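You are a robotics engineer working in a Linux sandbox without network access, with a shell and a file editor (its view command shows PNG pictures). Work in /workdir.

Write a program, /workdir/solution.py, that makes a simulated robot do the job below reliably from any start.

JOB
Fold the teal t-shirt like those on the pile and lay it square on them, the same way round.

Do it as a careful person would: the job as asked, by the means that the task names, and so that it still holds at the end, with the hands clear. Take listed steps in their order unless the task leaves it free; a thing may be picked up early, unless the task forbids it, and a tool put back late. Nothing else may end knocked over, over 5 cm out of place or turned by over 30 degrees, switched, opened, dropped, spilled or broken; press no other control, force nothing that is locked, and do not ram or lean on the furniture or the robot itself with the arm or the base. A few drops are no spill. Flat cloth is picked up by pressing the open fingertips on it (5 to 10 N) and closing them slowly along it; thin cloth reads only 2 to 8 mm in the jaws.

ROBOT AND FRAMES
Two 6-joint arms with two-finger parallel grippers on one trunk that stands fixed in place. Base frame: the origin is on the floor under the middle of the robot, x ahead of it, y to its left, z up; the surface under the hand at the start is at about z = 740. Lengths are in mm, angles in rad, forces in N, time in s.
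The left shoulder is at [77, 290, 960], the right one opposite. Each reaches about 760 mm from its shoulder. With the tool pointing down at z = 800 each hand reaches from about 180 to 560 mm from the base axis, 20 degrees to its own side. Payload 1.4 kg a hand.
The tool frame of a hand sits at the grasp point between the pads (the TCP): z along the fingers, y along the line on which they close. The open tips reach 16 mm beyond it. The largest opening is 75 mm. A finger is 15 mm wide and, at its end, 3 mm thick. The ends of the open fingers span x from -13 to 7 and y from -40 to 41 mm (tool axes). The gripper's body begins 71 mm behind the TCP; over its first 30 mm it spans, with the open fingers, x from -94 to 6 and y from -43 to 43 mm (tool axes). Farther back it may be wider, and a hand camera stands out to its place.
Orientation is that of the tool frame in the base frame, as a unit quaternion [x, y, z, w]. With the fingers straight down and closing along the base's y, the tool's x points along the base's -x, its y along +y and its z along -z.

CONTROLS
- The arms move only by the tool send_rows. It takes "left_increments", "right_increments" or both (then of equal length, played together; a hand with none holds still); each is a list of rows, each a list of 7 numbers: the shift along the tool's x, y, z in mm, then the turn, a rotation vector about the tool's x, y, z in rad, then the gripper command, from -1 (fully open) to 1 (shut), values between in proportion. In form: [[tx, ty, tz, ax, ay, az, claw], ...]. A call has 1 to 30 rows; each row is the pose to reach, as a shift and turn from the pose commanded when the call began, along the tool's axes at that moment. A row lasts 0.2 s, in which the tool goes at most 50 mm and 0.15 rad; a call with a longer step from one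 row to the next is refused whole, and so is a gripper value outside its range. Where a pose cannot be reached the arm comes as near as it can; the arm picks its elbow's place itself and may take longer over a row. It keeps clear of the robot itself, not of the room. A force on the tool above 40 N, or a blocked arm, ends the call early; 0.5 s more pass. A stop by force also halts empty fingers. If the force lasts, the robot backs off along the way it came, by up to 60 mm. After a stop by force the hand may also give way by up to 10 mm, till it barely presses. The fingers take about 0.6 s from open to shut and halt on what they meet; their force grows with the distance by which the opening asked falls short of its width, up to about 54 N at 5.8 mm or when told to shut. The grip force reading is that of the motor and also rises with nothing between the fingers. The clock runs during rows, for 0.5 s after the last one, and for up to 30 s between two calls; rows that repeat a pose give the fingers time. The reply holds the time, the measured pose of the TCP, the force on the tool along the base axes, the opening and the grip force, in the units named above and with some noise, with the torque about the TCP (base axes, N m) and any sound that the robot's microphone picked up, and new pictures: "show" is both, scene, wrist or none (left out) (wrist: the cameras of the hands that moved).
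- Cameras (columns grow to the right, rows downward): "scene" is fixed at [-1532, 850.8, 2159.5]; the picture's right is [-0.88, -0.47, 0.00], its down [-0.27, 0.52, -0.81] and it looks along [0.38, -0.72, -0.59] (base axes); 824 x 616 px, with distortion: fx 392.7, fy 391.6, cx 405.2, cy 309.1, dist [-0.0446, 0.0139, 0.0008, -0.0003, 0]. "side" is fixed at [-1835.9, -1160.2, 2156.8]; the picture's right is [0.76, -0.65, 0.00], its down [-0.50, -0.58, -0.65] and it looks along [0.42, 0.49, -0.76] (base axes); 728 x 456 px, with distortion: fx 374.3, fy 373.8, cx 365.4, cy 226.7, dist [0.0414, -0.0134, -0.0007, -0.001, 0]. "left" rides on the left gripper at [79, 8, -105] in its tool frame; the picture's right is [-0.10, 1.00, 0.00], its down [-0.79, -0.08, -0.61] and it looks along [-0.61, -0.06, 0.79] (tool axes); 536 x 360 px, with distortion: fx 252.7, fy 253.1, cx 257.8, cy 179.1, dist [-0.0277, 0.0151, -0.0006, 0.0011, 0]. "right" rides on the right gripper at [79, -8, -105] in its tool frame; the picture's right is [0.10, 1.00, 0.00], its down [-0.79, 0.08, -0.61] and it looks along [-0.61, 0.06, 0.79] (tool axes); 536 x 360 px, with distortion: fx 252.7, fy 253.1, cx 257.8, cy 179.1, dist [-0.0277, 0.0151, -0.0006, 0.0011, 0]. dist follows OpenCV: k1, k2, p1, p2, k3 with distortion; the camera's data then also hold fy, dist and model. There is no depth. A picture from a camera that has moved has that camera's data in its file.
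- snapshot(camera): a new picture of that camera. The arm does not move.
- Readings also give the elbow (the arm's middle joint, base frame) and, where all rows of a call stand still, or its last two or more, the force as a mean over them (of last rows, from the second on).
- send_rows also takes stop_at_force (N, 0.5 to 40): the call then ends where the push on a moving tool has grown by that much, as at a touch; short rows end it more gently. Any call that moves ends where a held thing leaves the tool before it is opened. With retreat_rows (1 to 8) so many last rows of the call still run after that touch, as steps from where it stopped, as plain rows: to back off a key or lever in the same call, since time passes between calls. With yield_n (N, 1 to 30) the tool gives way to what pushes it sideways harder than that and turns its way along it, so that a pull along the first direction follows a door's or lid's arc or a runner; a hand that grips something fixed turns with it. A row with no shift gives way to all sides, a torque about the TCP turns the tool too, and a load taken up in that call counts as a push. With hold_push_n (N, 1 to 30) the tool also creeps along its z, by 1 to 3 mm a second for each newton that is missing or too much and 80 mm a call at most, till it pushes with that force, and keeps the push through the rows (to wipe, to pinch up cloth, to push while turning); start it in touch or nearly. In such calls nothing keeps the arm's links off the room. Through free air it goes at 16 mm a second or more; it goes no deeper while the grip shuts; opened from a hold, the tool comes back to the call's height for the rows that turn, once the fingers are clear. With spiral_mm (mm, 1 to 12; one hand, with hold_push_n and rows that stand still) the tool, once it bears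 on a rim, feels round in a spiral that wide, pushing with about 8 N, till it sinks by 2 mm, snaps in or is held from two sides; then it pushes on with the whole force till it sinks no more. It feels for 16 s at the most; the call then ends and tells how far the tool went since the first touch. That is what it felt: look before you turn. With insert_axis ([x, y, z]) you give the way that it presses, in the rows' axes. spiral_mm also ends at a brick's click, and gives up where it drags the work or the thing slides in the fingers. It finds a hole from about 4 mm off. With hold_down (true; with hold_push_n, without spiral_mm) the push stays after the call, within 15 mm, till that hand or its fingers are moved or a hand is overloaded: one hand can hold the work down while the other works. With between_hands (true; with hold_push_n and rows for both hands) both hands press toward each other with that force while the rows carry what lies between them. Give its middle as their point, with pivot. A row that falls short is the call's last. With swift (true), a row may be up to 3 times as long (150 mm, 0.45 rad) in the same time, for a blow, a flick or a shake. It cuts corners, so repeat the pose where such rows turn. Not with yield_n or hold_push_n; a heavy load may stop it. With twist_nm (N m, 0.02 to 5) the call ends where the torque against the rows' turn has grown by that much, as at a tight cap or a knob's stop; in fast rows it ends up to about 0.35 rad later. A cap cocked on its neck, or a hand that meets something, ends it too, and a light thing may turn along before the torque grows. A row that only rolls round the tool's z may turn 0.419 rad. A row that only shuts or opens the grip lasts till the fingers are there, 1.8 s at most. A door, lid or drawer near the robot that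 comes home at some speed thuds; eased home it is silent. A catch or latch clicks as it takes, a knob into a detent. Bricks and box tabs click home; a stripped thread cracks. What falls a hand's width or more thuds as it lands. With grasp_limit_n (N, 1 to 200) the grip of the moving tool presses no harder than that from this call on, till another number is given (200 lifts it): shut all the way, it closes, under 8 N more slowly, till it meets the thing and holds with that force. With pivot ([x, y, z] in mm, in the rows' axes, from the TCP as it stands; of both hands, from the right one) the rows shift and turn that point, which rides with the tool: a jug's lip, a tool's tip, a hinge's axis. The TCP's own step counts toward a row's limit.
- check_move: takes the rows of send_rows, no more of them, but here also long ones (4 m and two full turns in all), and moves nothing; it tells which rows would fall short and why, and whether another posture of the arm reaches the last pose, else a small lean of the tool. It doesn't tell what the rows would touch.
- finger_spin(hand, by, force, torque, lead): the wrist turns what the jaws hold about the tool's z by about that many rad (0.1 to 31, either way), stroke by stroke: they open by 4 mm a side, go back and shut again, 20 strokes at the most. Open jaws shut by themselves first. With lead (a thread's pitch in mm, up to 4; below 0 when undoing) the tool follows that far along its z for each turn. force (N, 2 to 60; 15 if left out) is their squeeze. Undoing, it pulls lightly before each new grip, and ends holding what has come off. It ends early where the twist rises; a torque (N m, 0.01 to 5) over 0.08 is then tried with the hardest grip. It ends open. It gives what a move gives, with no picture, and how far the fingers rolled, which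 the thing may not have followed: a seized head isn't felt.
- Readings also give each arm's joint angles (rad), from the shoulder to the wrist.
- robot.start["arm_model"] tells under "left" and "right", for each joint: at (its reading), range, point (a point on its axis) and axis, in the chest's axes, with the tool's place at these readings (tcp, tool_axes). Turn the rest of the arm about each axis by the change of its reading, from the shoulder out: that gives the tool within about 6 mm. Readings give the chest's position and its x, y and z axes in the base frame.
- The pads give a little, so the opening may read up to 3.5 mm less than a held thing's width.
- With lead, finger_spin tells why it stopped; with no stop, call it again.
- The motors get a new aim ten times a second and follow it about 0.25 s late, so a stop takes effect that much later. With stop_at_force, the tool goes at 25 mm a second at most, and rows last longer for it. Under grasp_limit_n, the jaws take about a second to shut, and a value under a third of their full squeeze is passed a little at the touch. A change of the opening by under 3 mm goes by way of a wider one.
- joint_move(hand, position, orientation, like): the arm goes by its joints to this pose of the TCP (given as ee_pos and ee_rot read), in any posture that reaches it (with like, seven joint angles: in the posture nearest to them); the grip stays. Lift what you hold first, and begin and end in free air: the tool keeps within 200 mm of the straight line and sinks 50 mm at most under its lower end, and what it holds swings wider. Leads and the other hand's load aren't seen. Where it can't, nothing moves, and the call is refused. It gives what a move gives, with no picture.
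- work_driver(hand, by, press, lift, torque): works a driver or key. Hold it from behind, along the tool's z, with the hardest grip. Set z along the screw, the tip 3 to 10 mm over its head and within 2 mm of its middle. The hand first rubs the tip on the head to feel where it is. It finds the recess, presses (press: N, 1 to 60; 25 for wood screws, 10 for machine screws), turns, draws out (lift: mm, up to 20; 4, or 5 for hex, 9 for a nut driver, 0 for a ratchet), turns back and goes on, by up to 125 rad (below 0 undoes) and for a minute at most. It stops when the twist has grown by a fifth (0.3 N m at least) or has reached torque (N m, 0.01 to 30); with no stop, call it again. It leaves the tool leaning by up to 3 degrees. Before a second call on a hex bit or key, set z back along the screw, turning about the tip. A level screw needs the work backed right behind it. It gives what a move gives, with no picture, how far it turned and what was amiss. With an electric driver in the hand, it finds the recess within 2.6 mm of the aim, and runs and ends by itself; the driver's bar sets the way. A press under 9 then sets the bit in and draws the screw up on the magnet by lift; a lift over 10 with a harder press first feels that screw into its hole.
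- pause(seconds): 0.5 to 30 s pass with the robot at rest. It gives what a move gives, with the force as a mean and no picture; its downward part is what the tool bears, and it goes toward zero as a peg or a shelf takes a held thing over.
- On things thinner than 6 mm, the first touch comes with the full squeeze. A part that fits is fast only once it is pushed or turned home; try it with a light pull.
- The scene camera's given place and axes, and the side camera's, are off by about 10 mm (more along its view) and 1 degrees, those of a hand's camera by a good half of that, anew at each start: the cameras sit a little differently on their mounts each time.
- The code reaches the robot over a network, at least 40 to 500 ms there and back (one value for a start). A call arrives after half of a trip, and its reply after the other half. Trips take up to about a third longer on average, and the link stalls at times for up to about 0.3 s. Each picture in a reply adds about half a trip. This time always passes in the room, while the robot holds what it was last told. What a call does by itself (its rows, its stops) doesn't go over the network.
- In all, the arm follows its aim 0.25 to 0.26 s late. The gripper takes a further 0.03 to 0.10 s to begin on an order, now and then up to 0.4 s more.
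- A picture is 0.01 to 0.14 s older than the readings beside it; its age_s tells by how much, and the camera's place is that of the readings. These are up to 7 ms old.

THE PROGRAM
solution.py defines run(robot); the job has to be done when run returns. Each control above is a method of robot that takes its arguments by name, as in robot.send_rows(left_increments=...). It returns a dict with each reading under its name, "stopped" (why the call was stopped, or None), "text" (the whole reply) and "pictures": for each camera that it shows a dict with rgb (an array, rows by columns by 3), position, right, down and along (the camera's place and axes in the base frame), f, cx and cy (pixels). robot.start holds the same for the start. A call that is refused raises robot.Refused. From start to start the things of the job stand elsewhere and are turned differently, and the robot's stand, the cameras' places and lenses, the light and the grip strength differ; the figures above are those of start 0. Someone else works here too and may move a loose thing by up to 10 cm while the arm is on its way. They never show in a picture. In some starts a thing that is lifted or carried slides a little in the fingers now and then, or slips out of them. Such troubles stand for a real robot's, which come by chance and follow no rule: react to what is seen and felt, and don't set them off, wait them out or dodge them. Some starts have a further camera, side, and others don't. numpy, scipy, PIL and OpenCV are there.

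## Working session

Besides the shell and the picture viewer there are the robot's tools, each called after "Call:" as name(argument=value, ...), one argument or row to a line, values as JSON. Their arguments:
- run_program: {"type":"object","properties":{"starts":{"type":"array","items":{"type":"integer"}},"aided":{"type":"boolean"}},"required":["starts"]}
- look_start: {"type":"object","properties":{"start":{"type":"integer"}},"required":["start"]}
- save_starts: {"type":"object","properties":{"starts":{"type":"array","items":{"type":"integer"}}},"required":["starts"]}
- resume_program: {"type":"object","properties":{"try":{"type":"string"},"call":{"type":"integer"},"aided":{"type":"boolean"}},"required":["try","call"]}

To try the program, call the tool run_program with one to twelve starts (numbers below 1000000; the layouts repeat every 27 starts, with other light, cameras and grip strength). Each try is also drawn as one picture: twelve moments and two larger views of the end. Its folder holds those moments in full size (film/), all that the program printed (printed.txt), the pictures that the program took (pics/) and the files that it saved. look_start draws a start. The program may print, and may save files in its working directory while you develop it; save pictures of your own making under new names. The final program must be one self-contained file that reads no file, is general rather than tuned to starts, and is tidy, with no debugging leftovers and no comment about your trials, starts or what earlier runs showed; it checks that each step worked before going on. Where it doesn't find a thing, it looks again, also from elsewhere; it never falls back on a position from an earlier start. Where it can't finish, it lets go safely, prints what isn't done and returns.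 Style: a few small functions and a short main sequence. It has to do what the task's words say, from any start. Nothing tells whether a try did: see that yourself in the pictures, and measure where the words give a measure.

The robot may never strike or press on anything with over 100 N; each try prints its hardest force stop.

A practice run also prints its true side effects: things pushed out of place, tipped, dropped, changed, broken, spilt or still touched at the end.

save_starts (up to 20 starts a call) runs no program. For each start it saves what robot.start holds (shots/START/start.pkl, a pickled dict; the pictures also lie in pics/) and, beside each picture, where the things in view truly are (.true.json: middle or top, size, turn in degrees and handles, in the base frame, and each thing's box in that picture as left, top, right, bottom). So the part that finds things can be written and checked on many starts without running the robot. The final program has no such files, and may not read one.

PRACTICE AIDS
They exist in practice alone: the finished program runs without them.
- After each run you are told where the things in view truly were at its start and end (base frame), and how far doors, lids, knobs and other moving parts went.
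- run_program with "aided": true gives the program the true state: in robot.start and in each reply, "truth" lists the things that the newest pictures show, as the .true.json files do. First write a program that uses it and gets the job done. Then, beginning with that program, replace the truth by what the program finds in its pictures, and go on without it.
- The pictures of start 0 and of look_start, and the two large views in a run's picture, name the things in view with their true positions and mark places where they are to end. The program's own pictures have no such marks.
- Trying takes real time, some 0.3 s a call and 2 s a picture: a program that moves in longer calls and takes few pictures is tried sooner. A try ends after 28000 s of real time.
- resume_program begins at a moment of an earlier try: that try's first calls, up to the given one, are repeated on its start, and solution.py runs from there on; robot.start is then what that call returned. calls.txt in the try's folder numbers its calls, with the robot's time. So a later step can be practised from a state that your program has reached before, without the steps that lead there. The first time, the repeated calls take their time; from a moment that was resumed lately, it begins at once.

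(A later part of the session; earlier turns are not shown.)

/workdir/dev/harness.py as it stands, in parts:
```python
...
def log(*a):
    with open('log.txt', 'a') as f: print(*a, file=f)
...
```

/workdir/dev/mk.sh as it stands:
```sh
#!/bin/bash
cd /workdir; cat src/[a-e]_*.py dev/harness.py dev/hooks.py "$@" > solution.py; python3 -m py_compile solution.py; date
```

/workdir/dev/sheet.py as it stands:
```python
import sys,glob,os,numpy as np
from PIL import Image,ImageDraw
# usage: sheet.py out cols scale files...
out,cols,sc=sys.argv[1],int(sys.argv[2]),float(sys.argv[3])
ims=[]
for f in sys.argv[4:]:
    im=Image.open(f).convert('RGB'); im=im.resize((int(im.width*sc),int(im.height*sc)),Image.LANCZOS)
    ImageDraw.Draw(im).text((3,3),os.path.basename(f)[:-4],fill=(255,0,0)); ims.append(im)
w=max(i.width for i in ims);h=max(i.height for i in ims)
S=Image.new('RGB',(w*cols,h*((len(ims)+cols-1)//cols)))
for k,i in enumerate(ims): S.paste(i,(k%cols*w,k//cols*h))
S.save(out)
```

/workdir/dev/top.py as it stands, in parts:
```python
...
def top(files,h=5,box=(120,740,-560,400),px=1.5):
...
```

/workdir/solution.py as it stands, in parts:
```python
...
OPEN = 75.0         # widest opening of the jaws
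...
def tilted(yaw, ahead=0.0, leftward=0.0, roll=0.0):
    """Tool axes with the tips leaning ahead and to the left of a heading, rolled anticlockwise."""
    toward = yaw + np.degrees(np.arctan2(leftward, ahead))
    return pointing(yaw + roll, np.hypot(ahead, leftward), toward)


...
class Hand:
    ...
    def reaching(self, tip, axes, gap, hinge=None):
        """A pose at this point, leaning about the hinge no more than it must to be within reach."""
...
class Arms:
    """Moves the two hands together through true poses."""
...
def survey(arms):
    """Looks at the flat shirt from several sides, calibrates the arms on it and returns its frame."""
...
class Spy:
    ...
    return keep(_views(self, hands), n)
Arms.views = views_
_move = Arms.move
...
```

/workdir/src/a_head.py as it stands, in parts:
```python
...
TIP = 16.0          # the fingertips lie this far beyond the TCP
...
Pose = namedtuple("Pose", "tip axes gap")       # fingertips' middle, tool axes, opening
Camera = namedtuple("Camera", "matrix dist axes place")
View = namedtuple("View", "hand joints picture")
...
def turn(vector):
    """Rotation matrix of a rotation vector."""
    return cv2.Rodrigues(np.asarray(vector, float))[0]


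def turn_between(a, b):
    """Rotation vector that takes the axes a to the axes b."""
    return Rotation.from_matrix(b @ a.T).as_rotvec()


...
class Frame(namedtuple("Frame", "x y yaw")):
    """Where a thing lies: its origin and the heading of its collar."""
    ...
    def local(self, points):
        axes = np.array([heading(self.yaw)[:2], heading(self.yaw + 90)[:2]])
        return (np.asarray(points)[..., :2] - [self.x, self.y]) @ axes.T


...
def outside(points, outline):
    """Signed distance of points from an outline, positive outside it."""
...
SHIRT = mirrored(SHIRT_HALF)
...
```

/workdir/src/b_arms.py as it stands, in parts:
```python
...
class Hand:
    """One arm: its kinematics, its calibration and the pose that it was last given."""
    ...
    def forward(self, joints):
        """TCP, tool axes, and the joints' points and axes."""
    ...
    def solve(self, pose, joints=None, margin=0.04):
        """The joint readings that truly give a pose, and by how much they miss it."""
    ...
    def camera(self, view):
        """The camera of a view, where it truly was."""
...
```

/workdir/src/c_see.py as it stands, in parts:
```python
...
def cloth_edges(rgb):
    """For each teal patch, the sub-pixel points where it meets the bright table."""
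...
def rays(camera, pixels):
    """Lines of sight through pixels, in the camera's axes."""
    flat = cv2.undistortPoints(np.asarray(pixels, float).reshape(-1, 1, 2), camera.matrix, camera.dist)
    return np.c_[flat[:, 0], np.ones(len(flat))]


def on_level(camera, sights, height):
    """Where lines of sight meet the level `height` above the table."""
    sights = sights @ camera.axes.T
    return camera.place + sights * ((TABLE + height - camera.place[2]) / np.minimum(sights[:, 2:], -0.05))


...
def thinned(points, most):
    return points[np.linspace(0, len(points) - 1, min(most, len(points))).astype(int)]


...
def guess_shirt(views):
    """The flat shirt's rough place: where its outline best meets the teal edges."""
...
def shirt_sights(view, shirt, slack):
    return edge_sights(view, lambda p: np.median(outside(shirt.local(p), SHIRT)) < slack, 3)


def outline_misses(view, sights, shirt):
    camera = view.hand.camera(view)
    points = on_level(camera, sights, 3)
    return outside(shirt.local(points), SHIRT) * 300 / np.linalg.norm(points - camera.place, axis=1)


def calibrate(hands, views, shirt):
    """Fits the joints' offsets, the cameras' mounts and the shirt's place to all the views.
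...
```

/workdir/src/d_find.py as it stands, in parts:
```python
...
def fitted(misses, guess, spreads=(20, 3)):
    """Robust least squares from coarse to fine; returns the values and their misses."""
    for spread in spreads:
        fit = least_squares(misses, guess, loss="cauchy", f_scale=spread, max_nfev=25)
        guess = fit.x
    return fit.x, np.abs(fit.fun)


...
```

View /workdir/dev/t.png

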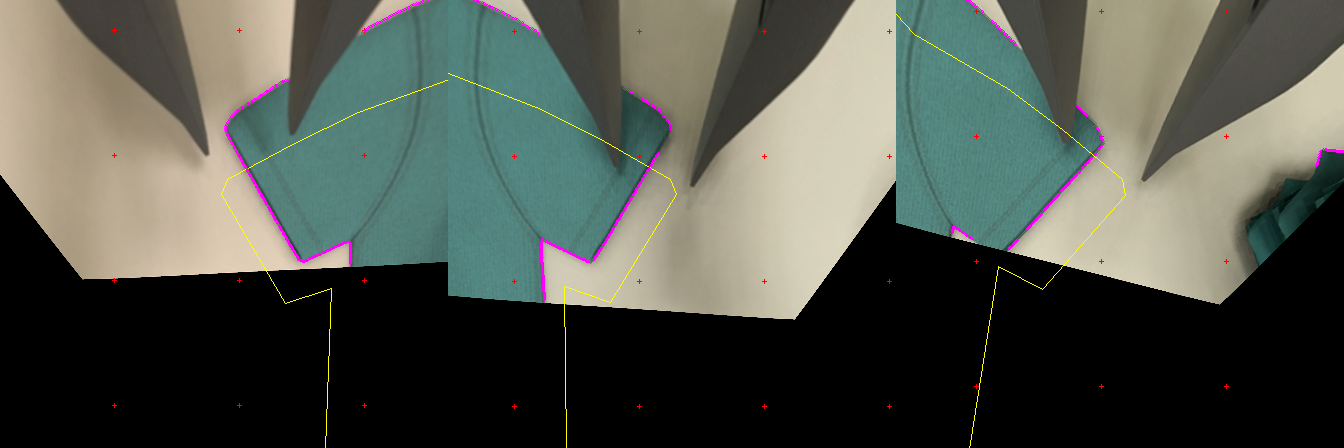

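```bash
cd /workdir; cat > dev/pnp.py <<'E'
import sys,glob,re; 
exec(open('dev/top.py').read().split("if __name__")[0]); exec(open('src/d_find.py').read())
np.set_printoptions(precision=1,suppress=True,linewidth=200)
for k in (0,54,81,3,13,18,19,21,24,26):
    t=open(f'runs/018_start{k}/log.txt').read()
    frs=[Frame(*map(float,m.split())) for m in re.findall(r'< (?:survey|find_flat) \[([^\]]*)\]',t)]
    nf=t.count('> fold_side'); frs=frs[-2:] if nf==2 else frs[-1:]
    fs=sorted(glob.glob(f'runs/018_start{k}/v*take_edge*.pkl'))[:2*nf]
    for i,f in enumerate(fs):
        if i<2 and k in (0,54,81,13,18,19,21): continue
        fr=frs[i//2]; cam,rgb,side=pickle.load(open(f,'rb')); cam=Camera(*cam)
        S=np.vstack([rays(cam,p) for p in cloth_edges(rgb)]); P=fr.local(on_level(cam,S,3))
        s=(1 if side=='left' else -1)*(1 if i%2 else -1)
        ok=(P[:,1]*s>(20 if i%2 else 40))&(P[:,1]*s<300)&(P[:,0]<(560 if i%2 else 250))&(P[:,0]>(200 if i%2 else -60)); S=thinned(S[ok],200)
        def m(x):
            c=cam._replace(axes=turn(np.radians(x[:3]))@cam.axes,place=cam.place+x[3:]); return np.r_[outside(fr.local(on_level(c,S,3)),SHIRT),x[:3]/4,x[3:]/20]
        x,miss=fitted(m,np.zeros(6),(30,8,2))
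        print(k,'hem ' if i%2==0 else 'cuff',side[0],'cam',cam.place.round(),'pitch',np.degrees(np.arctan2(cam.axes[0,2],-cam.axes[2,2])).round()-38,'rot',x[:3],'shift',x[3:],'miss',np.percentile(miss,[50,90]))
E
python3 dev/pnp.py
```

```text
0 hem  r cam [193. 120. 913.] pitch -6.0 rot [-0.6  0.5 -1.1] shift [ 4.7  0.6 -3.4] miss [0.1 0.1]
0 cuff l cam [479. 239. 894.] pitch 2.0 rot [-2.8  0.9 -1.8] shift [ 14.5  12.8 -13.1] miss [0.2 0.7]
54 hem  r cam [186. 126. 897.] pitch -6.0 rot [-0.5  0.4 -1. ] shift [ 4.6  1.9 -3.9] miss [0.1 0.2]
54 cuff l cam [478. 238. 900.] pitch 3.0 rot [-2.1  1.  -0.4] shift [ 8.2  7.1 -9.3] miss [0.2 0.6]
81 hem  r cam [188. 127. 907.] pitch -5.0 rot [ 0.   0.8 -1.3] shift [  5.2   0.7 -10.9] miss [0.1 0.2]
81 cuff l cam [474. 238. 899.] pitch 5.0 rot [-2.   1.3 -1.3] shift [ 12.   11.8 -10.7] miss [0.2 0.6]
3 hem  l cam [241. -71. 918.] pitch -10.0 rot [0.6 0.8 0.4] shift [-2.  -3.1 -3.3] miss [0.  0.1]
3 cuff r cam [ 492. -155.  874.] pitch 20.0 rot [-0.1  0.4  2.7] shift [14.9 -9.  -4.9] miss [0.1 0.4]
3 hem  r cam [182. 120. 922.] pitch -9.0 rot [ 0.7  0.4 -1.4] shift [  3.3   2.6 -16.8] miss [0.1 0.3]
3 cuff l cam [469. 246. 911.] pitch 2.0 rot [-3.3  1.  -2.2] shift [ 10.7  16.3 -17. ] miss [0.2 0.6]
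13 hem  r cam [182. 132. 907.] pitch -8.0 rot [-0.8  1.3 -1. ] shift [  9.7   4.4 -24.1] miss [0.1 0.3]
13 cuff l cam [456. 241. 911.] pitch 3.0 rot [-0.5  1.2 -1.5] shift [ 7.2  8.9 -1.8] miss [0.2 0.6]
18 hem  r cam [181. 122. 921.] pitch -10.0 rot [-0.7  1.2 -1.7] shift [ -0.3  -1.  -12.5] miss [0.1 0.2]
18 cuff l cam [460. 227. 906.] pitch -1.0 rot [-2.2  0.9 -1.3] shift [ 5.7 13.2 -6.3] miss [0.2 0.6]
19 hem  r cam [199. 123. 916.] pitch -7.0 rot [-0.4  1.1 -1.2] shift [ -5.3  -5.9 -11.6] miss [0.1 0.2]
19 cuff l cam [476. 212. 907.] pitch 9.0 rot [-0.1  6.8 -2.1] shift [-10.6   7.9 -10.3] miss [0.2 0.9]
21 hem  l cam [ 200. -128.  914.] pitch -7.0 rot [-0.  0.  0.] shift [  33.8  -15.6 -170.5] miss [0. 0.]
21 cuff r cam [ 459. -222.  898.] pitch 5.0 rot [0.6 5.4 1.9] shift [-11.9 -11.1 -11.2] miss [0.2 0.8]
24 hem  l cam [209.  39. 917.] pitch -9.0 rot [1.1 0.5 0.2] shift [-0.6 -0.5 -3.7] miss [0.1 0.1]
24 cuff r cam [ 469. -107.  889.] pitch 6.0 rot [-0.7  6.5  3. ] shift [ -4.  -21.9 -12. ] miss [0.1 0.4]
26 hem  l cam [188.  69. 925.] pitch -11.0 rot [ 1.2 -0.4  0.5] shift [ 1.1 -3.9 -3.2] miss [0.  0.1]
26 cuff r cam [455. -88. 909.] pitch 1.0 rot [1.5 1.2 2.4] shift [  6.3 -15.8  -5.3] miss [0.2 0.4]
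```

```bash
cd /workdir; cat > dev/m4.py <<'E'
def main(robot):
    arms = Arms(Spy(robot)); out = []
    shirt = survey(arms)
    def shot(tag, x, y, z, ahead, left=0, roll=0):
        try: r = {h: [h.reaching(np.array([x, shirt.y + h.sign * y, z]), tilted(0, ahead, -h.sign * left, -h.sign * roll), OPEN)] for h in arms.hands}
        except Trouble: return
        for v in _move(arms, r, rest=2, look=True): out.append((tag, v.hand.side, v.joints, v.picture, v.hand.pose))
    for a in (-12, 0, 5, 10, 15, 25, 35, 25, 15, 10, 5, 0, -12): shot(f'lean {a}', 400 - 2 * a, 190, 860., a)
    for x in (450, 490, 520, 550, 580, 550, 520, 490): shot(f'reach {x}', x, 190, 830., 3)
    shot('turn', 420, 200, 900., 0, 0, 45)
    for a, l in ((0, 0), (12, 0), (25, 0), (12, 0), (0, 0), (-12, 0), (0, 0), (0, 12), (0, 25), (0, 12), (0, 0), (0, -12), (0, 0)): shot(f'roll90 {a} {l}', 400, 215, 890., a, l, 90)
    pickle.dump((out, tuple(shirt), [h.__dict__ for h in arms.hands]), open('sweep.pkl', 'wb'))
E
dev/mk.sh dev/m4.py; sed -i 's/^Arms.views = views_$/pass/' solution.py
```

```text
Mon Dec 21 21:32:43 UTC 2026
```

Call:
run_program(
  starts=[19,21,24,3],
)

```text
start 19: the program ran to its end; ended at 74 s after 38 calls; force stops 0; side effects: none; picture: runs/019_start19/film.png
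truly, at the start (base frame, mm): teal t-shirt middle [438.0, 126.0, 742.0]; folded teal t-shirt middle [294.0, -314.0, 792.0], turned -103.0 degrees; folded teal t-shirt middle [303.0, -325.0, 771.0], turned -102.0 degrees; folded teal t-shirt middle [298.0, -316.0, 750.0], turned -104.0 degrees
truly, at the end (base frame, mm): teal t-shirt middle [438.0, 126.0, 742.0]; folded teal t-shirt middle [294.0, -314.0, 792.0], turned -103.0 degrees; folded teal t-shirt middle [303.0, -325.0, 771.0], turned -102.0 degrees; folded teal t-shirt middle [298.0, -316.0, 750.0], turned -104.0 degrees

start 21: the program ran to its end; ended at 91 s after 38 calls; force stops 0; side effects: none; picture: runs/019_start21/film.png
truly, at the start (base frame, mm): teal t-shirt middle [464.0, -8.0, 742.0]; folded teal t-shirt middle [451.0, -473.0, 792.0], turned -107.0 degrees; folded teal t-shirt middle [459.0, -481.0, 771.0], turned -106.0 degrees; folded teal t-shirt middle [454.0, -472.0, 750.0], turned -109.0 degrees
truly, at the end (base frame, mm): teal t-shirt middle [464.0, -8.0, 742.0]; folded teal t-shirt middle [451.0, -473.0, 792.0], turned -107.0 degrees; folded teal t-shirt middle [459.0, -481.0, 771.0], turned -106.0 degrees; folded teal t-shirt middle [454.0, -472.0, 750.0], turned -109.0 degrees

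start 24: the program ran to its end; ended at 83 s after 37 calls; force stops 0; side effects: none; picture: runs/019_start24/film.png
truly, at the start (base frame, mm): teal t-shirt middle [497.0, 159.0, 742.0]; folded teal t-shirt middle [452.0, -328.0, 792.0], turned -66.0 degrees; folded teal t-shirt middle [462.0, -330.0, 771.0], turned -65.0 degrees; folded teal t-shirt middle [455.0, -326.0, 750.0], turned -67.0 degrees
truly, at the end (base frame, mm): teal t-shirt middle [497.0, 159.0, 742.0]; folded teal t-shirt middle [452.0, -328.0, 792.0], turned -66.0 degrees; folded teal t-shirt middle [462.0, -330.0, 771.0], turned -65.0 degrees; folded teal t-shirt middle [455.0, -326.0, 750.0], turned -67.0 degrees

start 3: the program ran to its end; ended at 78 s after 38 calls; force stops 0; side effects: none; picture: runs/019_start3/film.png
truly, at the start (base frame, mm): teal t-shirt middle [488.0, 110.0, 742.0]; folded teal t-shirt middle [469.0, -346.0, 792.0], turned -104.0 degrees; folded teal t-shirt middle [478.0, -356.0, 771.0], turned -103.0 degrees; folded teal t-shirt middle [473.0, -347.0, 750.0], turned -105.0 degrees
truly, at the end (base frame, mm): teal t-shirt middle [488.0, 110.0, 742.0]; folded teal t-shirt middle [469.0, -346.0, 792.0], turned -104.0 degrees; folded teal t-shirt middle [478.0, -356.0, 771.0], turned -103.0 degrees; folded teal t-shirt middle [473.0, -347.0, 750.0], turned -105.0 degrees
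```

```bash
cd /workdir; cat > dev/sweep.py <<'E'
import pickle,glob,sys,json
exec(''.join(open(f).read() for f in sorted(glob.glob('/workdir/src/[a-d]_*.py'))))
np.set_printoptions(precision=1,suppress=True,linewidth=220,formatter={'float':lambda x:f'{x:5.1f}'})
class U(pickle.Unpickler):
    def find_class(s,m,n): return Pose if n=='Pose' else super().find_class(m,n)
TRUE={19:((271,-106),(165,210)),21:((253,-200),(215,130)),24:((246,25),(290,355)),3:((275,-79),(241,252))}
R={}
for k in TRUE:
    out,shirt,hs=U(open(f'/workdir/runs/019_start{k}/sweep.pkl','rb')).load()
    a,b=np.array(TRUE[k],float); d=b-a; fr=Frame(*(a+b)/2,np.degrees(np.arctan2(-d[0],d[1])))
    H={}
    for d_ in hs: h=Hand.__new__(Hand); h.__dict__.update(d_); H[h.side]=h
    print(k,np.array(shirt),np.array(fr),*[np.degrees(h.offset) for h in H.values()])
    for i,(tag,side,j,pic,pose) in enumerate(out):
        h=H[side]; v=View(h,j,pic); cam=h.camera(v)
        S=shirt_sights(v,Frame(*shirt),70)
        S=np.vstack([rays(cam,p) for p in cloth_edges(pic['rgb'])]); S=thinned(S[np.abs(outside(fr.local(on_level(cam,S,3)),SHIRT))<80],200)
        def m(x):
            c=cam._replace(axes=turn(np.radians(x[:3]))@cam.axes,place=cam.place+x[3:]); P=on_level(c,S,3)
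            return np.r_[outside(fr.local(P),SHIRT)*250/np.linalg.norm(P-c.place,axis=1),x[:3]/6,x[3:]/40]
        x,miss=fitted(m,np.zeros(6),(30,8,2))
        R[k,side,i//2]=(tag,j,x,np.percentile(miss,90),cam,pic,h)
pickle.dump({k:(v[0],v[1],v[2],v[3],tuple(v[4])) for k,v in R.items()},open('/workdir/dev/sweep.pkl','wb'))
for side in ('left','right'):
  print(side,'  rot x,y per start | J3 J4 J5 of start 19')
  for i in range(35):
    if (19,side,i) in R: print(f"{R[19,side,i][0]:13s}",*[f"{R[k,side,i][2][:2]}{'?' if R[k,side,i][3]>1.2 else ' '}" for k in TRUE if (k,side,i) in R and R[k,side,i][0]==R[19,side,i][0]],np.round(R[19,side,i][1][2:5],2).tolist())
E
python3 dev/sweep.py
```

```text
Traceback (most recent call last):
  File "/workdir/dev/sweep.py", line 9, in <module>
    out,shirt,hs=U(open(f'/workdir/runs/019_start{k}/sweep.pkl','rb')).load()
                 ~~~~~~~~~~~~~~~~~~~~~~~~~~~~~~~~~~~~~~~~~~~~~~~~~~~~~~~~~~^^
EOFError: Ran out of input
```

```bash
cd /workdir; ls runs/019_start19/pics | head -8; cat runs/019_start19/pics/$(ls runs/019_start19/pics | grep json | tail -1) | tr -d ' \n' | cut -c1-500; echo; cat > dev/sweep.py <<'E'
import pickle,glob,sys,json
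exec(''.join(open(f).read() for f in sorted(glob.glob('/workdir/src/[a-d]_*.py'))))
np.set_printoptions(precision=1,suppress=True,linewidth=220,formatter={'float':lambda x:f'{x:5.1f}'})
TRUE={19:((271,-106),(165,210)),21:((253,-200),(215,130)),24:((246,25),(290,355)),3:((275,-79),(241,252))}
TAGS=['s0','s45','s90']+[f'lean {a}' for a in (-12, 0, 5, 10, 15, 25, 35, 25, 15, 10, 5, 0, -12)]+[f'reach {x}' for x in (450, 490, 520, 550, 580, 550, 520, 490)]+['turn']+[f'roll90 {a} {l}' for a, l in ((0, 0), (12, 0), (25, 0), (12, 0), (0, 0), (-12, 0), (0, 0), (0, 12), (0, 25), (0, 12), (0, 0), (0, -12), (0, 0))]
R={}
for k in TRUE:
  a,b=np.array(TRUE[k],float); d=b-a; fr=Frame(*(a+b)/2,np.degrees(np.arctan2(-d[0],d[1])))
  for side in ('left','right'):
    fs=[f for f in sorted(glob.glob(f'/workdir/runs/019_start{k}/pics/*_{side}.json')) if '/000_' not in f]
    for i,f in enumerate(fs):
        p=json.load(open(f)); rgb=cv2.imread(f[:-4]+'png')[...,::-1]
        cam=Camera(np.array([[p['f'],0,p['cx']],[0,p.get('fy',p['f']),p['cy']],[0,0,1]]),np.array(p['dist'],float),np.array([p['right'],p['down'],p['along']]).T,np.array(p['position']))
        S=np.vstack([rays(cam,q) for q in cloth_edges(rgb)]); S=thinned(S[np.abs(outside(fr.local(on_level(cam,S,3)),SHIRT))<90],150)
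        def m(x):
            c=cam._replace(axes=turn(np.radians(x[:3]))@cam.axes,place=cam.place+x[3:]); P=on_level(c,S,3)
            return np.r_[outside(fr.local(P),SHIRT)*250/np.linalg.norm(P-c.place,axis=1),x[:3]/8,x[3:]/40]
        x,miss=fitted(m,np.zeros(6),(40,8,2))
        R[k,side,i]=(x,np.percentile(miss,90),tuple(cam))
pickle.dump(R,open('/workdir/dev/sweep.pkl','wb'))
print('true-read rot x,y; left 19 21 24 3 | right 19 21 24 3')
for i,t in enumerate(TAGS):
    print(f"{t:13s}",*[''.join(f"{R[k,side,i][0][:2]}{'?' if R[k,side,i][1]>1.2 else ' '}" if (k,side,i) in R else ' '*14 for k in TRUE)+'|' for side in ('left','right')])
E
python3 dev/sweep.py | tr -d '[]'
```

```text
000_left.json
000_left.png
000_right.json
000_right.png
000_scene.json
000_scene.png
000_side.json
000_side.png
{"position":[410.2,-250.9,1009.2],"right":[-0.9985,-0.053,0.0117],"down":[-0.0349,0.7917,0.61],"along":[-0.0416,0.6087,-0.7923],"f":252.7,"cx":257.8,"cy":179.1,"fy":253.1,"dist":[-0.0277,0.0151,-0.0006,0.0011,0],"model":"radial","age_s":0.02}

true-read rot x,y; left 19 21 24 3 | right 19 21 24 3
s0             -1.3   4.9   1.6   1.1  -0.2  -0.7   0.4  -2.7 |  -0.0  -1.0  -0.7   5.4  -1.5   5.1   0.3  -0.4 |
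s45            -3.0   4.8   1.4   0.6  -0.3  -0.9   0.4  -2.6 |   0.4  -1.1   0.8   5.2  -0.2   5.3   0.3  -0.5 |
s90            -3.8   4.1?  1.3   0.8  -0.3  -0.1   0.2  -2.0 |   0.3  -0.7   1.6   5.1   0.2   5.8   0.1  -0.2 |
lean -12       -2.6   5.2   1.7   0.3   0.3  -1.9   1.1  -2.6 |   0.3  -0.6   2.1   5.0  -1.7   5.4   0.7  -0.4 |
lean 0         -1.8   5.4   1.8   0.7  -0.4  -1.4   0.6  -2.2 |   0.1  -0.0   1.5   5.7  -2.0   5.6   0.7   0.1 |
lean 5         -1.5   5.4   1.9   0.6  -0.7  -1.3   0.4  -2.2 |   0.0   0.1   1.2   5.6  -2.2   5.6   0.6   0.1 |
lean 10        -1.1   5.4   2.0   0.5  -1.1  -1.5   0.2  -2.1 |  -0.1  -0.2   0.9   5.5  -2.4   5.3   0.5  -0.2 |
lean 15        -0.7   5.3   2.1   0.6  -1.4  -1.4   0.0  -2.2 |  -0.2  -0.6   0.5   5.5  -2.7   5.0   0.5  -0.2 |
lean 25         0.1   5.5   2.3   0.7  -2.0  -1.1  -0.5  -2.1 |  -0.3  -0.8  -1.3   5.4  -3.3   4.8   0.3   0.0 |
lean 35         1.1   4.8   2.4   0.7  -2.7  -1.1  -1.0  -2.1 |  -0.5  -0.7  20.3 -12.9? -3.5   4.5   0.2   0.2 |
lean 25         0.3   5.3   2.3   0.5  -2.1  -1.3  -0.3  -2.2 |  -0.3  -1.1  -0.4   5.0  -3.3   4.4   0.4  -0.4 |
lean 15        -0.5   5.2   2.2   0.5  -1.6  -1.6   0.2  -2.3 |  -0.3  -0.8   0.3   5.3  -2.8   4.8   0.4  -0.4 |
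lean 10        -0.9   5.2   2.1   0.2  -1.3  -1.6   0.4  -2.2 |  -0.2  -0.7   0.7   5.2  -2.6   5.0   0.4  -0.4 |
lean 5         -1.3   5.2   2.0   0.4  -0.9  -1.6   0.7  -2.2 |  -0.1  -0.8   1.0   5.3  -2.3   5.2   0.5  -0.3 |
lean 0         -1.6   5.1   1.9   0.3  -0.6  -1.7   0.9  -2.4 |   0.0  -0.7   1.2   5.1  -2.1   5.2   0.6  -0.3 |
lean -12       -2.3   5.1   1.6   0.4   0.4  -2.0   1.3  -2.5 |   0.2  -0.7   1.8   4.9  -1.8   5.3   0.7  -0.5 |
reach 450      -1.6   5.4   1.8   0.8  -0.5  -1.3   0.6  -2.0 |  -0.2  -1.1   1.6   5.6  -2.0   5.2   0.7   0.1 |
reach 490      -1.7   6.5   1.6   1.0  -0.4  -1.3   0.5  -2.7 |  -0.3  -1.3   1.6   5.4  -1.8   5.6   0.7  -0.2 |
reach 520      -0.9   6.4   1.9   1.0  -0.5  -1.0   0.4  -2.5 |  -0.6  -1.2   1.6   6.1  -1.7   5.9   0.4  -0.2 |
reach 550      -0.3  10.2   1.8   1.3  -1.0  -0.7   0.3  -2.2 |  -0.8  -0.8   1.4   6.0  -2.8   5.2   0.4   0.2 |
reach 580      -1.7   5.2   1.4   1.1  -1.3  -0.5  -0.3  -1.9 |  -1.8  -1.3   1.1   6.4  -2.8   8.0   0.6   0.4 |
reach 550      -1.3   6.0   1.4   0.9  -1.0  -0.6   0.3  -2.1 |  -0.8  -0.8   1.4   6.0  -2.4   5.4   0.4   0.3 |
reach 520      -1.7   3.6   1.9   1.1  -0.4  -1.1   0.5  -2.3 |  -0.5  -1.0   1.7   5.7  -1.7   5.6   0.6  -0.1 |
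reach 490      -1.8   6.6   1.7   1.4  -0.5  -0.9   0.6  -2.5 |  -0.3  -1.1   1.6   5.6  -1.6   5.6   0.7  -0.1 |
turn           -2.0   5.3   1.9   0.5  -0.4  -1.1   0.4  -2.6 |   0.1  -0.9   1.1   5.5  -2.0   4.9   0.2  -0.2 |
roll90 0 0     -2.4   5.6   1.9   0.5  -0.6  -0.9  -0.1  -2.3 |   0.3  -0.2   1.2   5.8  -2.6   5.7   0.0   0.1 |
roll90 12 0    -1.6   5.8   2.0   0.7  -1.1  -0.9  -0.6  -2.2 |   0.1  -0.1   0.6   5.9  -3.0   5.7   0.1   0.4 |
roll90 25 0    -0.4   5.9   2.2   0.7  -2.0  -1.0  -1.1  -2.2 |   0.0  -0.4  -0.3   5.9  -3.6   5.5  -0.2   0.4 |
roll90 12 0    -1.4   5.6   2.0   0.5  -1.3  -1.0  -0.5  -2.5 |   0.2  -0.3   0.5   5.7  -3.1   5.3   0.0   0.1 |
roll90 0 0     -2.3   5.3   1.7   0.3  -0.5  -1.1   0.0  -2.6 |   0.4  -0.6   1.2   5.5  -2.5   5.3   0.2  -0.2 |
roll90 -12 0   -3.0   4.9   1.5  -0.0   0.3  -1.4   0.5  -3.0 |   0.7  -0.9   1.8   5.3  -2.3   5.2   0.3  -0.4 |
roll90 0 0     -2.5   5.6   1.7   0.6  -0.4  -0.9  -0.2  -2.3 |   0.5  -0.2   1.4   5.8  -2.5   5.7   0.3   0.2 |
roll90 0 12    -2.9   4.7   1.9   0.5  -0.0  -0.4   0.4  -2.0 |   0.2  -0.7   1.6   5.3  -2.5   5.6  -0.0  -0.2 |
roll90 0 25    -3.5   4.0?  1.7   0.5  -0.1  -0.4   0.6  -1.6 |   0.1  -0.9   2.3   4.5  -2.5   5.6  -0.0  -0.3 |
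roll90 0 12    -3.1   4.7   1.7   0.4  -0.6  -0.9   0.1  -1.9 |   0.5  -0.8   1.9   5.0  -2.4   5.4   0.3  -0.2 |
roll90 0 0     -2.6   5.3   1.6   0.3  -0.5  -2.1  -0.2  -2.4 |   0.6  -0.4   1.4   5.6  -2.7   5.3   0.4  -0.1 |
roll90 0 -12   -1.7   5.9   1.4   0.3  -0.3  -1.0  -0.3  -3.2 |   2.5   1.4   1.1   6.0  -2.7   5.5   0.9   0.3 |
roll90 0 0     -2.3   5.6   1.9   0.5                 0.1  -2.4 |   0.3  -0.3   1.1   5.8                 0.1   0.0 |
```

```bash
cd /workdir; cat > dev/caltest.py <<'E'
import pickle,glob,sys,json,time,os
exec(''.join(open(f).read() for f in sorted(glob.glob('/workdir/src/[a-d]_*.py'))))
np.set_printoptions(precision=1,suppress=True,linewidth=220)
def true_shirt(k):
    for f in glob.glob(f'/workdir/shots/{k%27}/**/*.true.json',recursive=True):
        j=json.load(open(f))
        for t in (j if isinstance(j,list) else j.get('things',[])):
            if t['name']=='teal t-shirt':
                c=np.array(t['corners'])[:,:2]; h=c[np.argsort(c[:,0])[:2]]; h=h[np.argsort(h[:,1])]; d=h[1]-h[0]
                return Frame(*h.mean(0),np.degrees(np.arctan2(-d[0],d[1])))
def load(d,most=3):
    k=int(d.split('start')[1]); st=pickle.load(open(f'/workdir/shots/{k if os.path.exists(f"/workdir/shots/{k}") else k%27}/start.pkl','rb'))
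    hands=[Hand(st,'left'),Hand(st,'right')]; views={}
    for h in hands:
        p=st['pictures'][h.side]; tcp,ax=h.forward(h.joints)[:2]
        place=ax.T@(p['position']-tcp); looks=ax.T@np.array([p['right'],p['down'],p['along']]).T; views[h]=[]
        for f in [f for f in sorted(glob.glob(f'{d}/pics/*_{h.side}.json')) if '/000_' not in f][:most]:
            p=json.load(open(f)); p['rgb']=cv2.imread(f[:-4]+'png')[...,::-1]
            A=Rotation.from_matrix(np.array([p['right'],p['down'],p['along']]).T@looks.T).as_matrix()
            j,e=h.solve(Pose(p['position']-A@place+TIP*A[:,2],A,75),h.zero,0)
            views[h].append(View(h,j,p))
    return k,hands,[v for pair in zip(*views.values()) for v in pair]
if __name__=='__main__':
  for d in sys.argv[1:]:
    k,hands,views=load(d); t=time.process_time()
    g=guess_shirt(views); shirt,miss=calibrate(hands,views,g); t=time.process_time()-t
    print(k,'guess',np.array(g)-true_shirt(k),'fit',np.array(shirt)-true_shirt(k),'miss',np.round([np.median(np.abs(outline_misses(v,shirt_sights(v,shirt,60),shirt))) for v in views],1),*[np.degrees(h.offset) for h in hands],f'{t:.1f}s')
E
python3 dev/caltest.py runs/018_start* runs/019_start{19,21,24}
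```

```text
0 guess [ 9.4 -0.8 -2.1] fit [-14.    1.5  -0.8] miss [0.4 0.4 0.6 0.7 0.4 0.7] [ 0.9 -0.7  1.6  0.3  1.3  3.5] [ 0.4 -0.6  2.1  1.1 -0.5 -1.3] 8.7s
108 guess [13.1 -3.3 -2. ] fit [-14.7   1.3  -1.1] miss [0.4 0.3 0.6 0.6 0.5 0.5] [ 1.  -0.6  1.2  0.5  1.3  3.6] [ 0.3 -0.6  2.1  1.3 -0.5 -1.2] 7.8s
13 guess [8.  1.1 1.7] fit [-12.6  -0.1  -0.3] miss [0.4 0.3 0.5 0.6 0.4 0.5] [ 0.8 -1.9  2.9 -1.3 -0.2 -2. ] [ 1.4 -0.4  1.4  1.   1.8  0.5] 8.7s
18 guess [10.1  9.4 -1.2] fit [-18.9  -3.4   0.5] miss [0.5 0.3 0.8 0.7 0.5 0.6] [-0.4 -0.5  2.   1.4 -2.1  3.7] [-0.2 -0.9  2.   1.8 -0.2 -0.9] 8.8s
19 guess [11.8  3.  -1. ] fit [-11.7  -5.    1.2] miss [0.4 0.2 0.6 0.4 0.3 0.3] [-1.   0.7  0.2  3.8 -2.7 -1.9] [ 0.9 -1.3  2.1 -1.3  0.1 -1.7] 9.5s
21 guess [23.9 -6.2  2.1] fit [-20.7   6.4  -0.9] miss [0.5 0.5 0.8 0.8 0.4 0.5] [ 0.7 -1.6  3.1 -0.3  1.2 -1.6] [ 0.  -0.5  2.   3.1 -2.5 -0.4] 9.9s
24 guess [-6.2  9.1 -3.8] fit [-5.4 -1.4 -1.5] miss [0.2 0.4 0.4 0.6 0.4 0.4] [ 0.8 -1.4  1.9 -1.4 -0.2  3.5] [-0.7  1.4 -0.3  3.9 -0.7  0.5] 8.7s
26 guess [ 0.7 19.4 -7.7] fit [-5.4 -2.6  1. ] miss [0.3 0.2 0.6 0.3 0.2 0.3] [-0.6 -0.8  1.   0.1 -1.8  0.5] [ 0.7 -1.8  2.9 -4.2  0.2  2.4] 8.0s
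27 guess [ 6.5  7.6 -3. ] fit [-16.7   2.7  -1.5] miss [0.4 0.4 0.3 0.9 0.3 0.5] [ 1.1 -0.6  1.2  0.7  1.4  3.2] [ 0.6 -1.7  3.3  1.2 -0.5 -0.2] 8.9s
3 guess [-19.2  -0.9  -1.2] fit [-4.2 -0.7 -0.2] miss [0.5 0.4 0.6 0.3 0.4 0.5] [ 0.7 -2.1  2.6 -2.7  0.7  1.8] [ 0.6 -1.3  1.9 -1.3  0.1  0.1] 8.4s
54 guess [ 6.5  1.  -1.5] fit [-15.2   1.4  -1.2] miss [0.4 0.3 0.4 0.7 0.4 0.6] [ 1.  -0.9  1.6  0.4  1.4  3.2] [ 0.2 -1.   2.7  1.1 -0.4 -1.2] 8.4s
81 guess [ 6.5 -4.2 -1.2] fit [-15.   -0.5  -0.8] miss [0.3 0.2 0.6 0.4 0.4 0.5] [ 1.1 -0.9  1.7  0.3  1.4  4. ] [ 0.1 -0.6  1.7  1.6 -0.4 -1.5] 7.8s
19 guess [12.7  3.3 -1. ] fit [-12.6  -5.4   1.2] miss [0.4 0.2 0.6 0.5 0.3 0.5] [-0.9  0.5  0.4  3.7 -2.7 -1.9] [ 0.9 -1.5  2.3 -1.3  0.2 -1.6] 9.0s
21 guess [23.7 -6.5  2.1] fit [-20.3   6.3  -0.9] miss [0.5 0.6 0.7 0.9 0.4 0.5] [ 0.8 -1.5  2.9 -0.2  1.3 -1.5] [ 0.  -0.3  1.9  3.1 -2.5 -0.7] 8.9s
24 guess [-5.9  8.4 -3.8] fit [-5.3 -1.6 -1.4] miss [0.2 0.4 0.3 0.6 0.4 0.5] [ 0.8 -1.3  1.9 -1.4 -0.2  3.5] [-0.7  1.4 -0.3  3.9 -0.7  0.4] 8.2s
```

```bash
cd /workdir; cat > dev/c2.py <<'E'
import sys; sys.argv=['x']
exec(open('dev/caltest.py').read().split("if __name__")[0])
def pnp(cam,rgb,fr,lim=90):
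    S=np.vstack([rays(cam,q) for q in cloth_edges(rgb)]); P=fr.local(on_level(cam,S,3)); S=thinned(S[(np.abs(outside(P,SHIRT))<lim)&(P[:,0]>200)],150)
    def m(x):
        c=cam._replace(axes=turn(np.radians(x[:3]))@cam.axes,place=cam.place+x[3:]); P=on_level(c,S,3)
        return np.r_[outside(fr.local(P),SHIRT)*250/np.linalg.norm(P-c.place,axis=1),x[:3]/8,x[3:]/40]
    x,miss=fitted(m,np.zeros(6),(40,8,2)); return x,np.percentile(miss,90)
k,hands,views=load('runs/018_start24',9); shirt,_=calibrate(hands,views[:6],guess_shirt(views[:6])); fr=true_shirt(24)
R=hands[1]; v=[v for v in views if v.hand is R][-1]; cam=R.camera(v); p=v.picture
old=Camera(*pickle.load(open(sorted(glob.glob('runs/018_start24/v*take_edge*.pkl'))[-1],'rb'))[0])
print('joints',v.joints.round(2).tolist(),'age',p['age_s'],'read',p['position'],'cal',cam.place,'saved',old.place,np.degrees(turn_between(old.axes,cam.axes)))
print('true-cal',pnp(cam,p['rgb'],fr))
k,hands2,views=load('runs/019_start24',99)
for v in [v for v in views if v.hand.side=='right'][3:24]:
    v=v._replace(hand=R); print(v.joints.round(2).tolist(),v.picture['age_s'],*pnp(R.camera(v),v.picture['rgb'],fr))
E
python3 dev/c2.py; grep -B3 -A3 "fit edge_shift" runs/018_start24/log.txt | tail -12 | cut -c1-200
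```

```text
joints [0.31, 1.27, 0.51, 1.13, 1.48, 0.62] age 0.03 read [469.3, -95.0, 897.4] cal [ 469.4 -106.1  890.1] saved [ 468.8 -107.   889.3] [0.1 0.1 0.1]
true-cal (array([ -0.5,   6.5,   4.7,   8.9, -16.1, -13.1]), np.float64(0.4441488799567784))
[0.6, 0.99, 0.74, 1.29, 1.45, 0.57] 0.051 [ 0.1  1.2  1.  18.8 -2.8  3.2] 0.9240947733552355
[0.68, 0.92, 0.87, 1.26, 1.58, 0.65] 0.046 [-0.1  1.7  1.  20.2 -2.4  2.9] 0.8225354011074353
[0.71, 0.78, 1.11, 1.11, 1.64, 0.68] 0.049 [-0.2  1.9  1.  21.3 -2.1  3.4] 0.7905503766246589
[0.75, 0.67, 1.3, 0.96, 1.7, 0.72] 0.022 [-0.3  1.9  1.  21.5 -2.1  2.9] 0.7557784040275966
[0.79, 0.57, 1.46, 0.84, 1.76, 0.75] 0.045 [-0.4  1.8  1.  21.3 -2.3  2.8] 0.7796337220082818
[0.88, 0.42, 1.71, 0.64, 1.91, 0.81] 0.054 [-0.7  1.9  1.  22.  -2.3  2.6] 0.7754924349396994
[0.99, 0.3, 1.93, 0.45, 2.07, 0.87] 0.023 [-0.8  1.8  1.2 24.5 -4.1  0.4] 1.0499127423489645
[0.88, 0.41, 1.73, 0.63, 1.91, 0.81] 0.046 [-0.7  1.5  1.1 20.6 -0.6  3.3] 0.7693615660472162
[0.78, 0.56, 1.47, 0.83, 1.76, 0.75] 0.045 [-0.6  1.5  1.1 20.2 -0.2  3.7] 0.6968620201080804
[0.74, 0.65, 1.32, 0.95, 1.7, 0.71] 0.028 [-0.4  1.5  1.2 20.4 -0.5  3.9] 0.7639024646968386
[0.7, 0.77, 1.12, 1.1, 1.64, 0.68] 0.044 [-0.3  1.4  1.2 20.2 -0.2  4.1] 0.7188436170962154
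[0.67, 0.92, 0.87, 1.27, 1.59, 0.65] 0.027 [-0.1  1.3  1.1 19.8 -0.7  3.5] 0.7867580110078454
[0.59, 0.98, 0.76, 1.28, 1.45, 0.56] 0.022 [-0.1  1.2  1.  18.6 -1.4  2.7] 0.8911695550569985
[0.62, 1.01, 0.8, 1.15, 1.61, 0.6] 0.048 [ 0.   1.   1.2 17.9 -3.9  1.4] 0.5917086056669133
[0.58, 1.07, 0.69, 1.1, 1.61, 0.55] 0.024 [-0.3  0.9  1.4 13.7 -2.1 -0.1] 0.7390201436580195
[0.55, 1.08, 0.73, 0.98, 1.6, 0.53] 0.036 [-0.3  1.2  1.6 13.7 -1.6 -0.9] 0.8439511900955662
[0.52, 1.07, 0.76, 0.84, 1.6, 0.5] 0.043 [-0.   0.4  2.3 13.1 -5.5 -5.9] 0.7312203383469
[0.5, 1.08, 0.78, 0.72, 1.59, 0.48] 0.048 [-0.   0.1  2.4 11.9 -5.5 -5.5] 0.774904941611045
[0.53, 1.06, 0.77, 0.83, 1.59, 0.5] 0.048 [ 0.1  0.2  2.3 14.8 -8.  -7.1] 0.6850228093435877
[0.56, 1.06, 0.73, 0.97, 1.6, 0.53] 0.041 [-0.2  0.9  1.4 14.7 -2.8 -0.9] 0.7120248566320789
[0.58, 1.07, 0.67, 1.1, 1.61, 0.56] 0.047 [-0.1  0.9  1.2 14.8 -4.5 -0.8] 0.8231864345611484
    fit edge_shift ['[ 2.8 -3.5]', 'miss[0.1 0.3 1. ]']
[6] send_rows t=22.0 real 1 l:[277.1, 31.3, 777.1] F[-1.6, 1.8, 0.7] w44.7
       take_edge l aim [269.5  29.  762.3] err [-1.  -1.2 -0.3]
> press
--
> take_edge
[11] send_rows t=32.8 real 43 r:[566.8, -95.1, 808.6] F[-9.4, -3.2, -1.5] w45.0
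       take_edge r aim [ 553.  -103.6  786.8] err [ 0.3 -0.2 -5. ]
    fit edge_shift ['[40.7 18.4]', 'miss[ 0.3  2.7 12.2]']
778, in main
    fold_side(arms, shirt, goal, first, 88)
    ~~~~~~~~~^^^^^^^^^^^^^^^^^^^^^^^^^^^^^^
```

```bash
cd /workdir; python3 dev/sheet.py dev/s.png 5 0.7 $(for k in 0 108 54; do ls runs/018_start$k/v*take_edge*.png | tail -1; ls runs/018_start$k/v*_carry_r.png | head -4; done)
```

```text
(no output)
```

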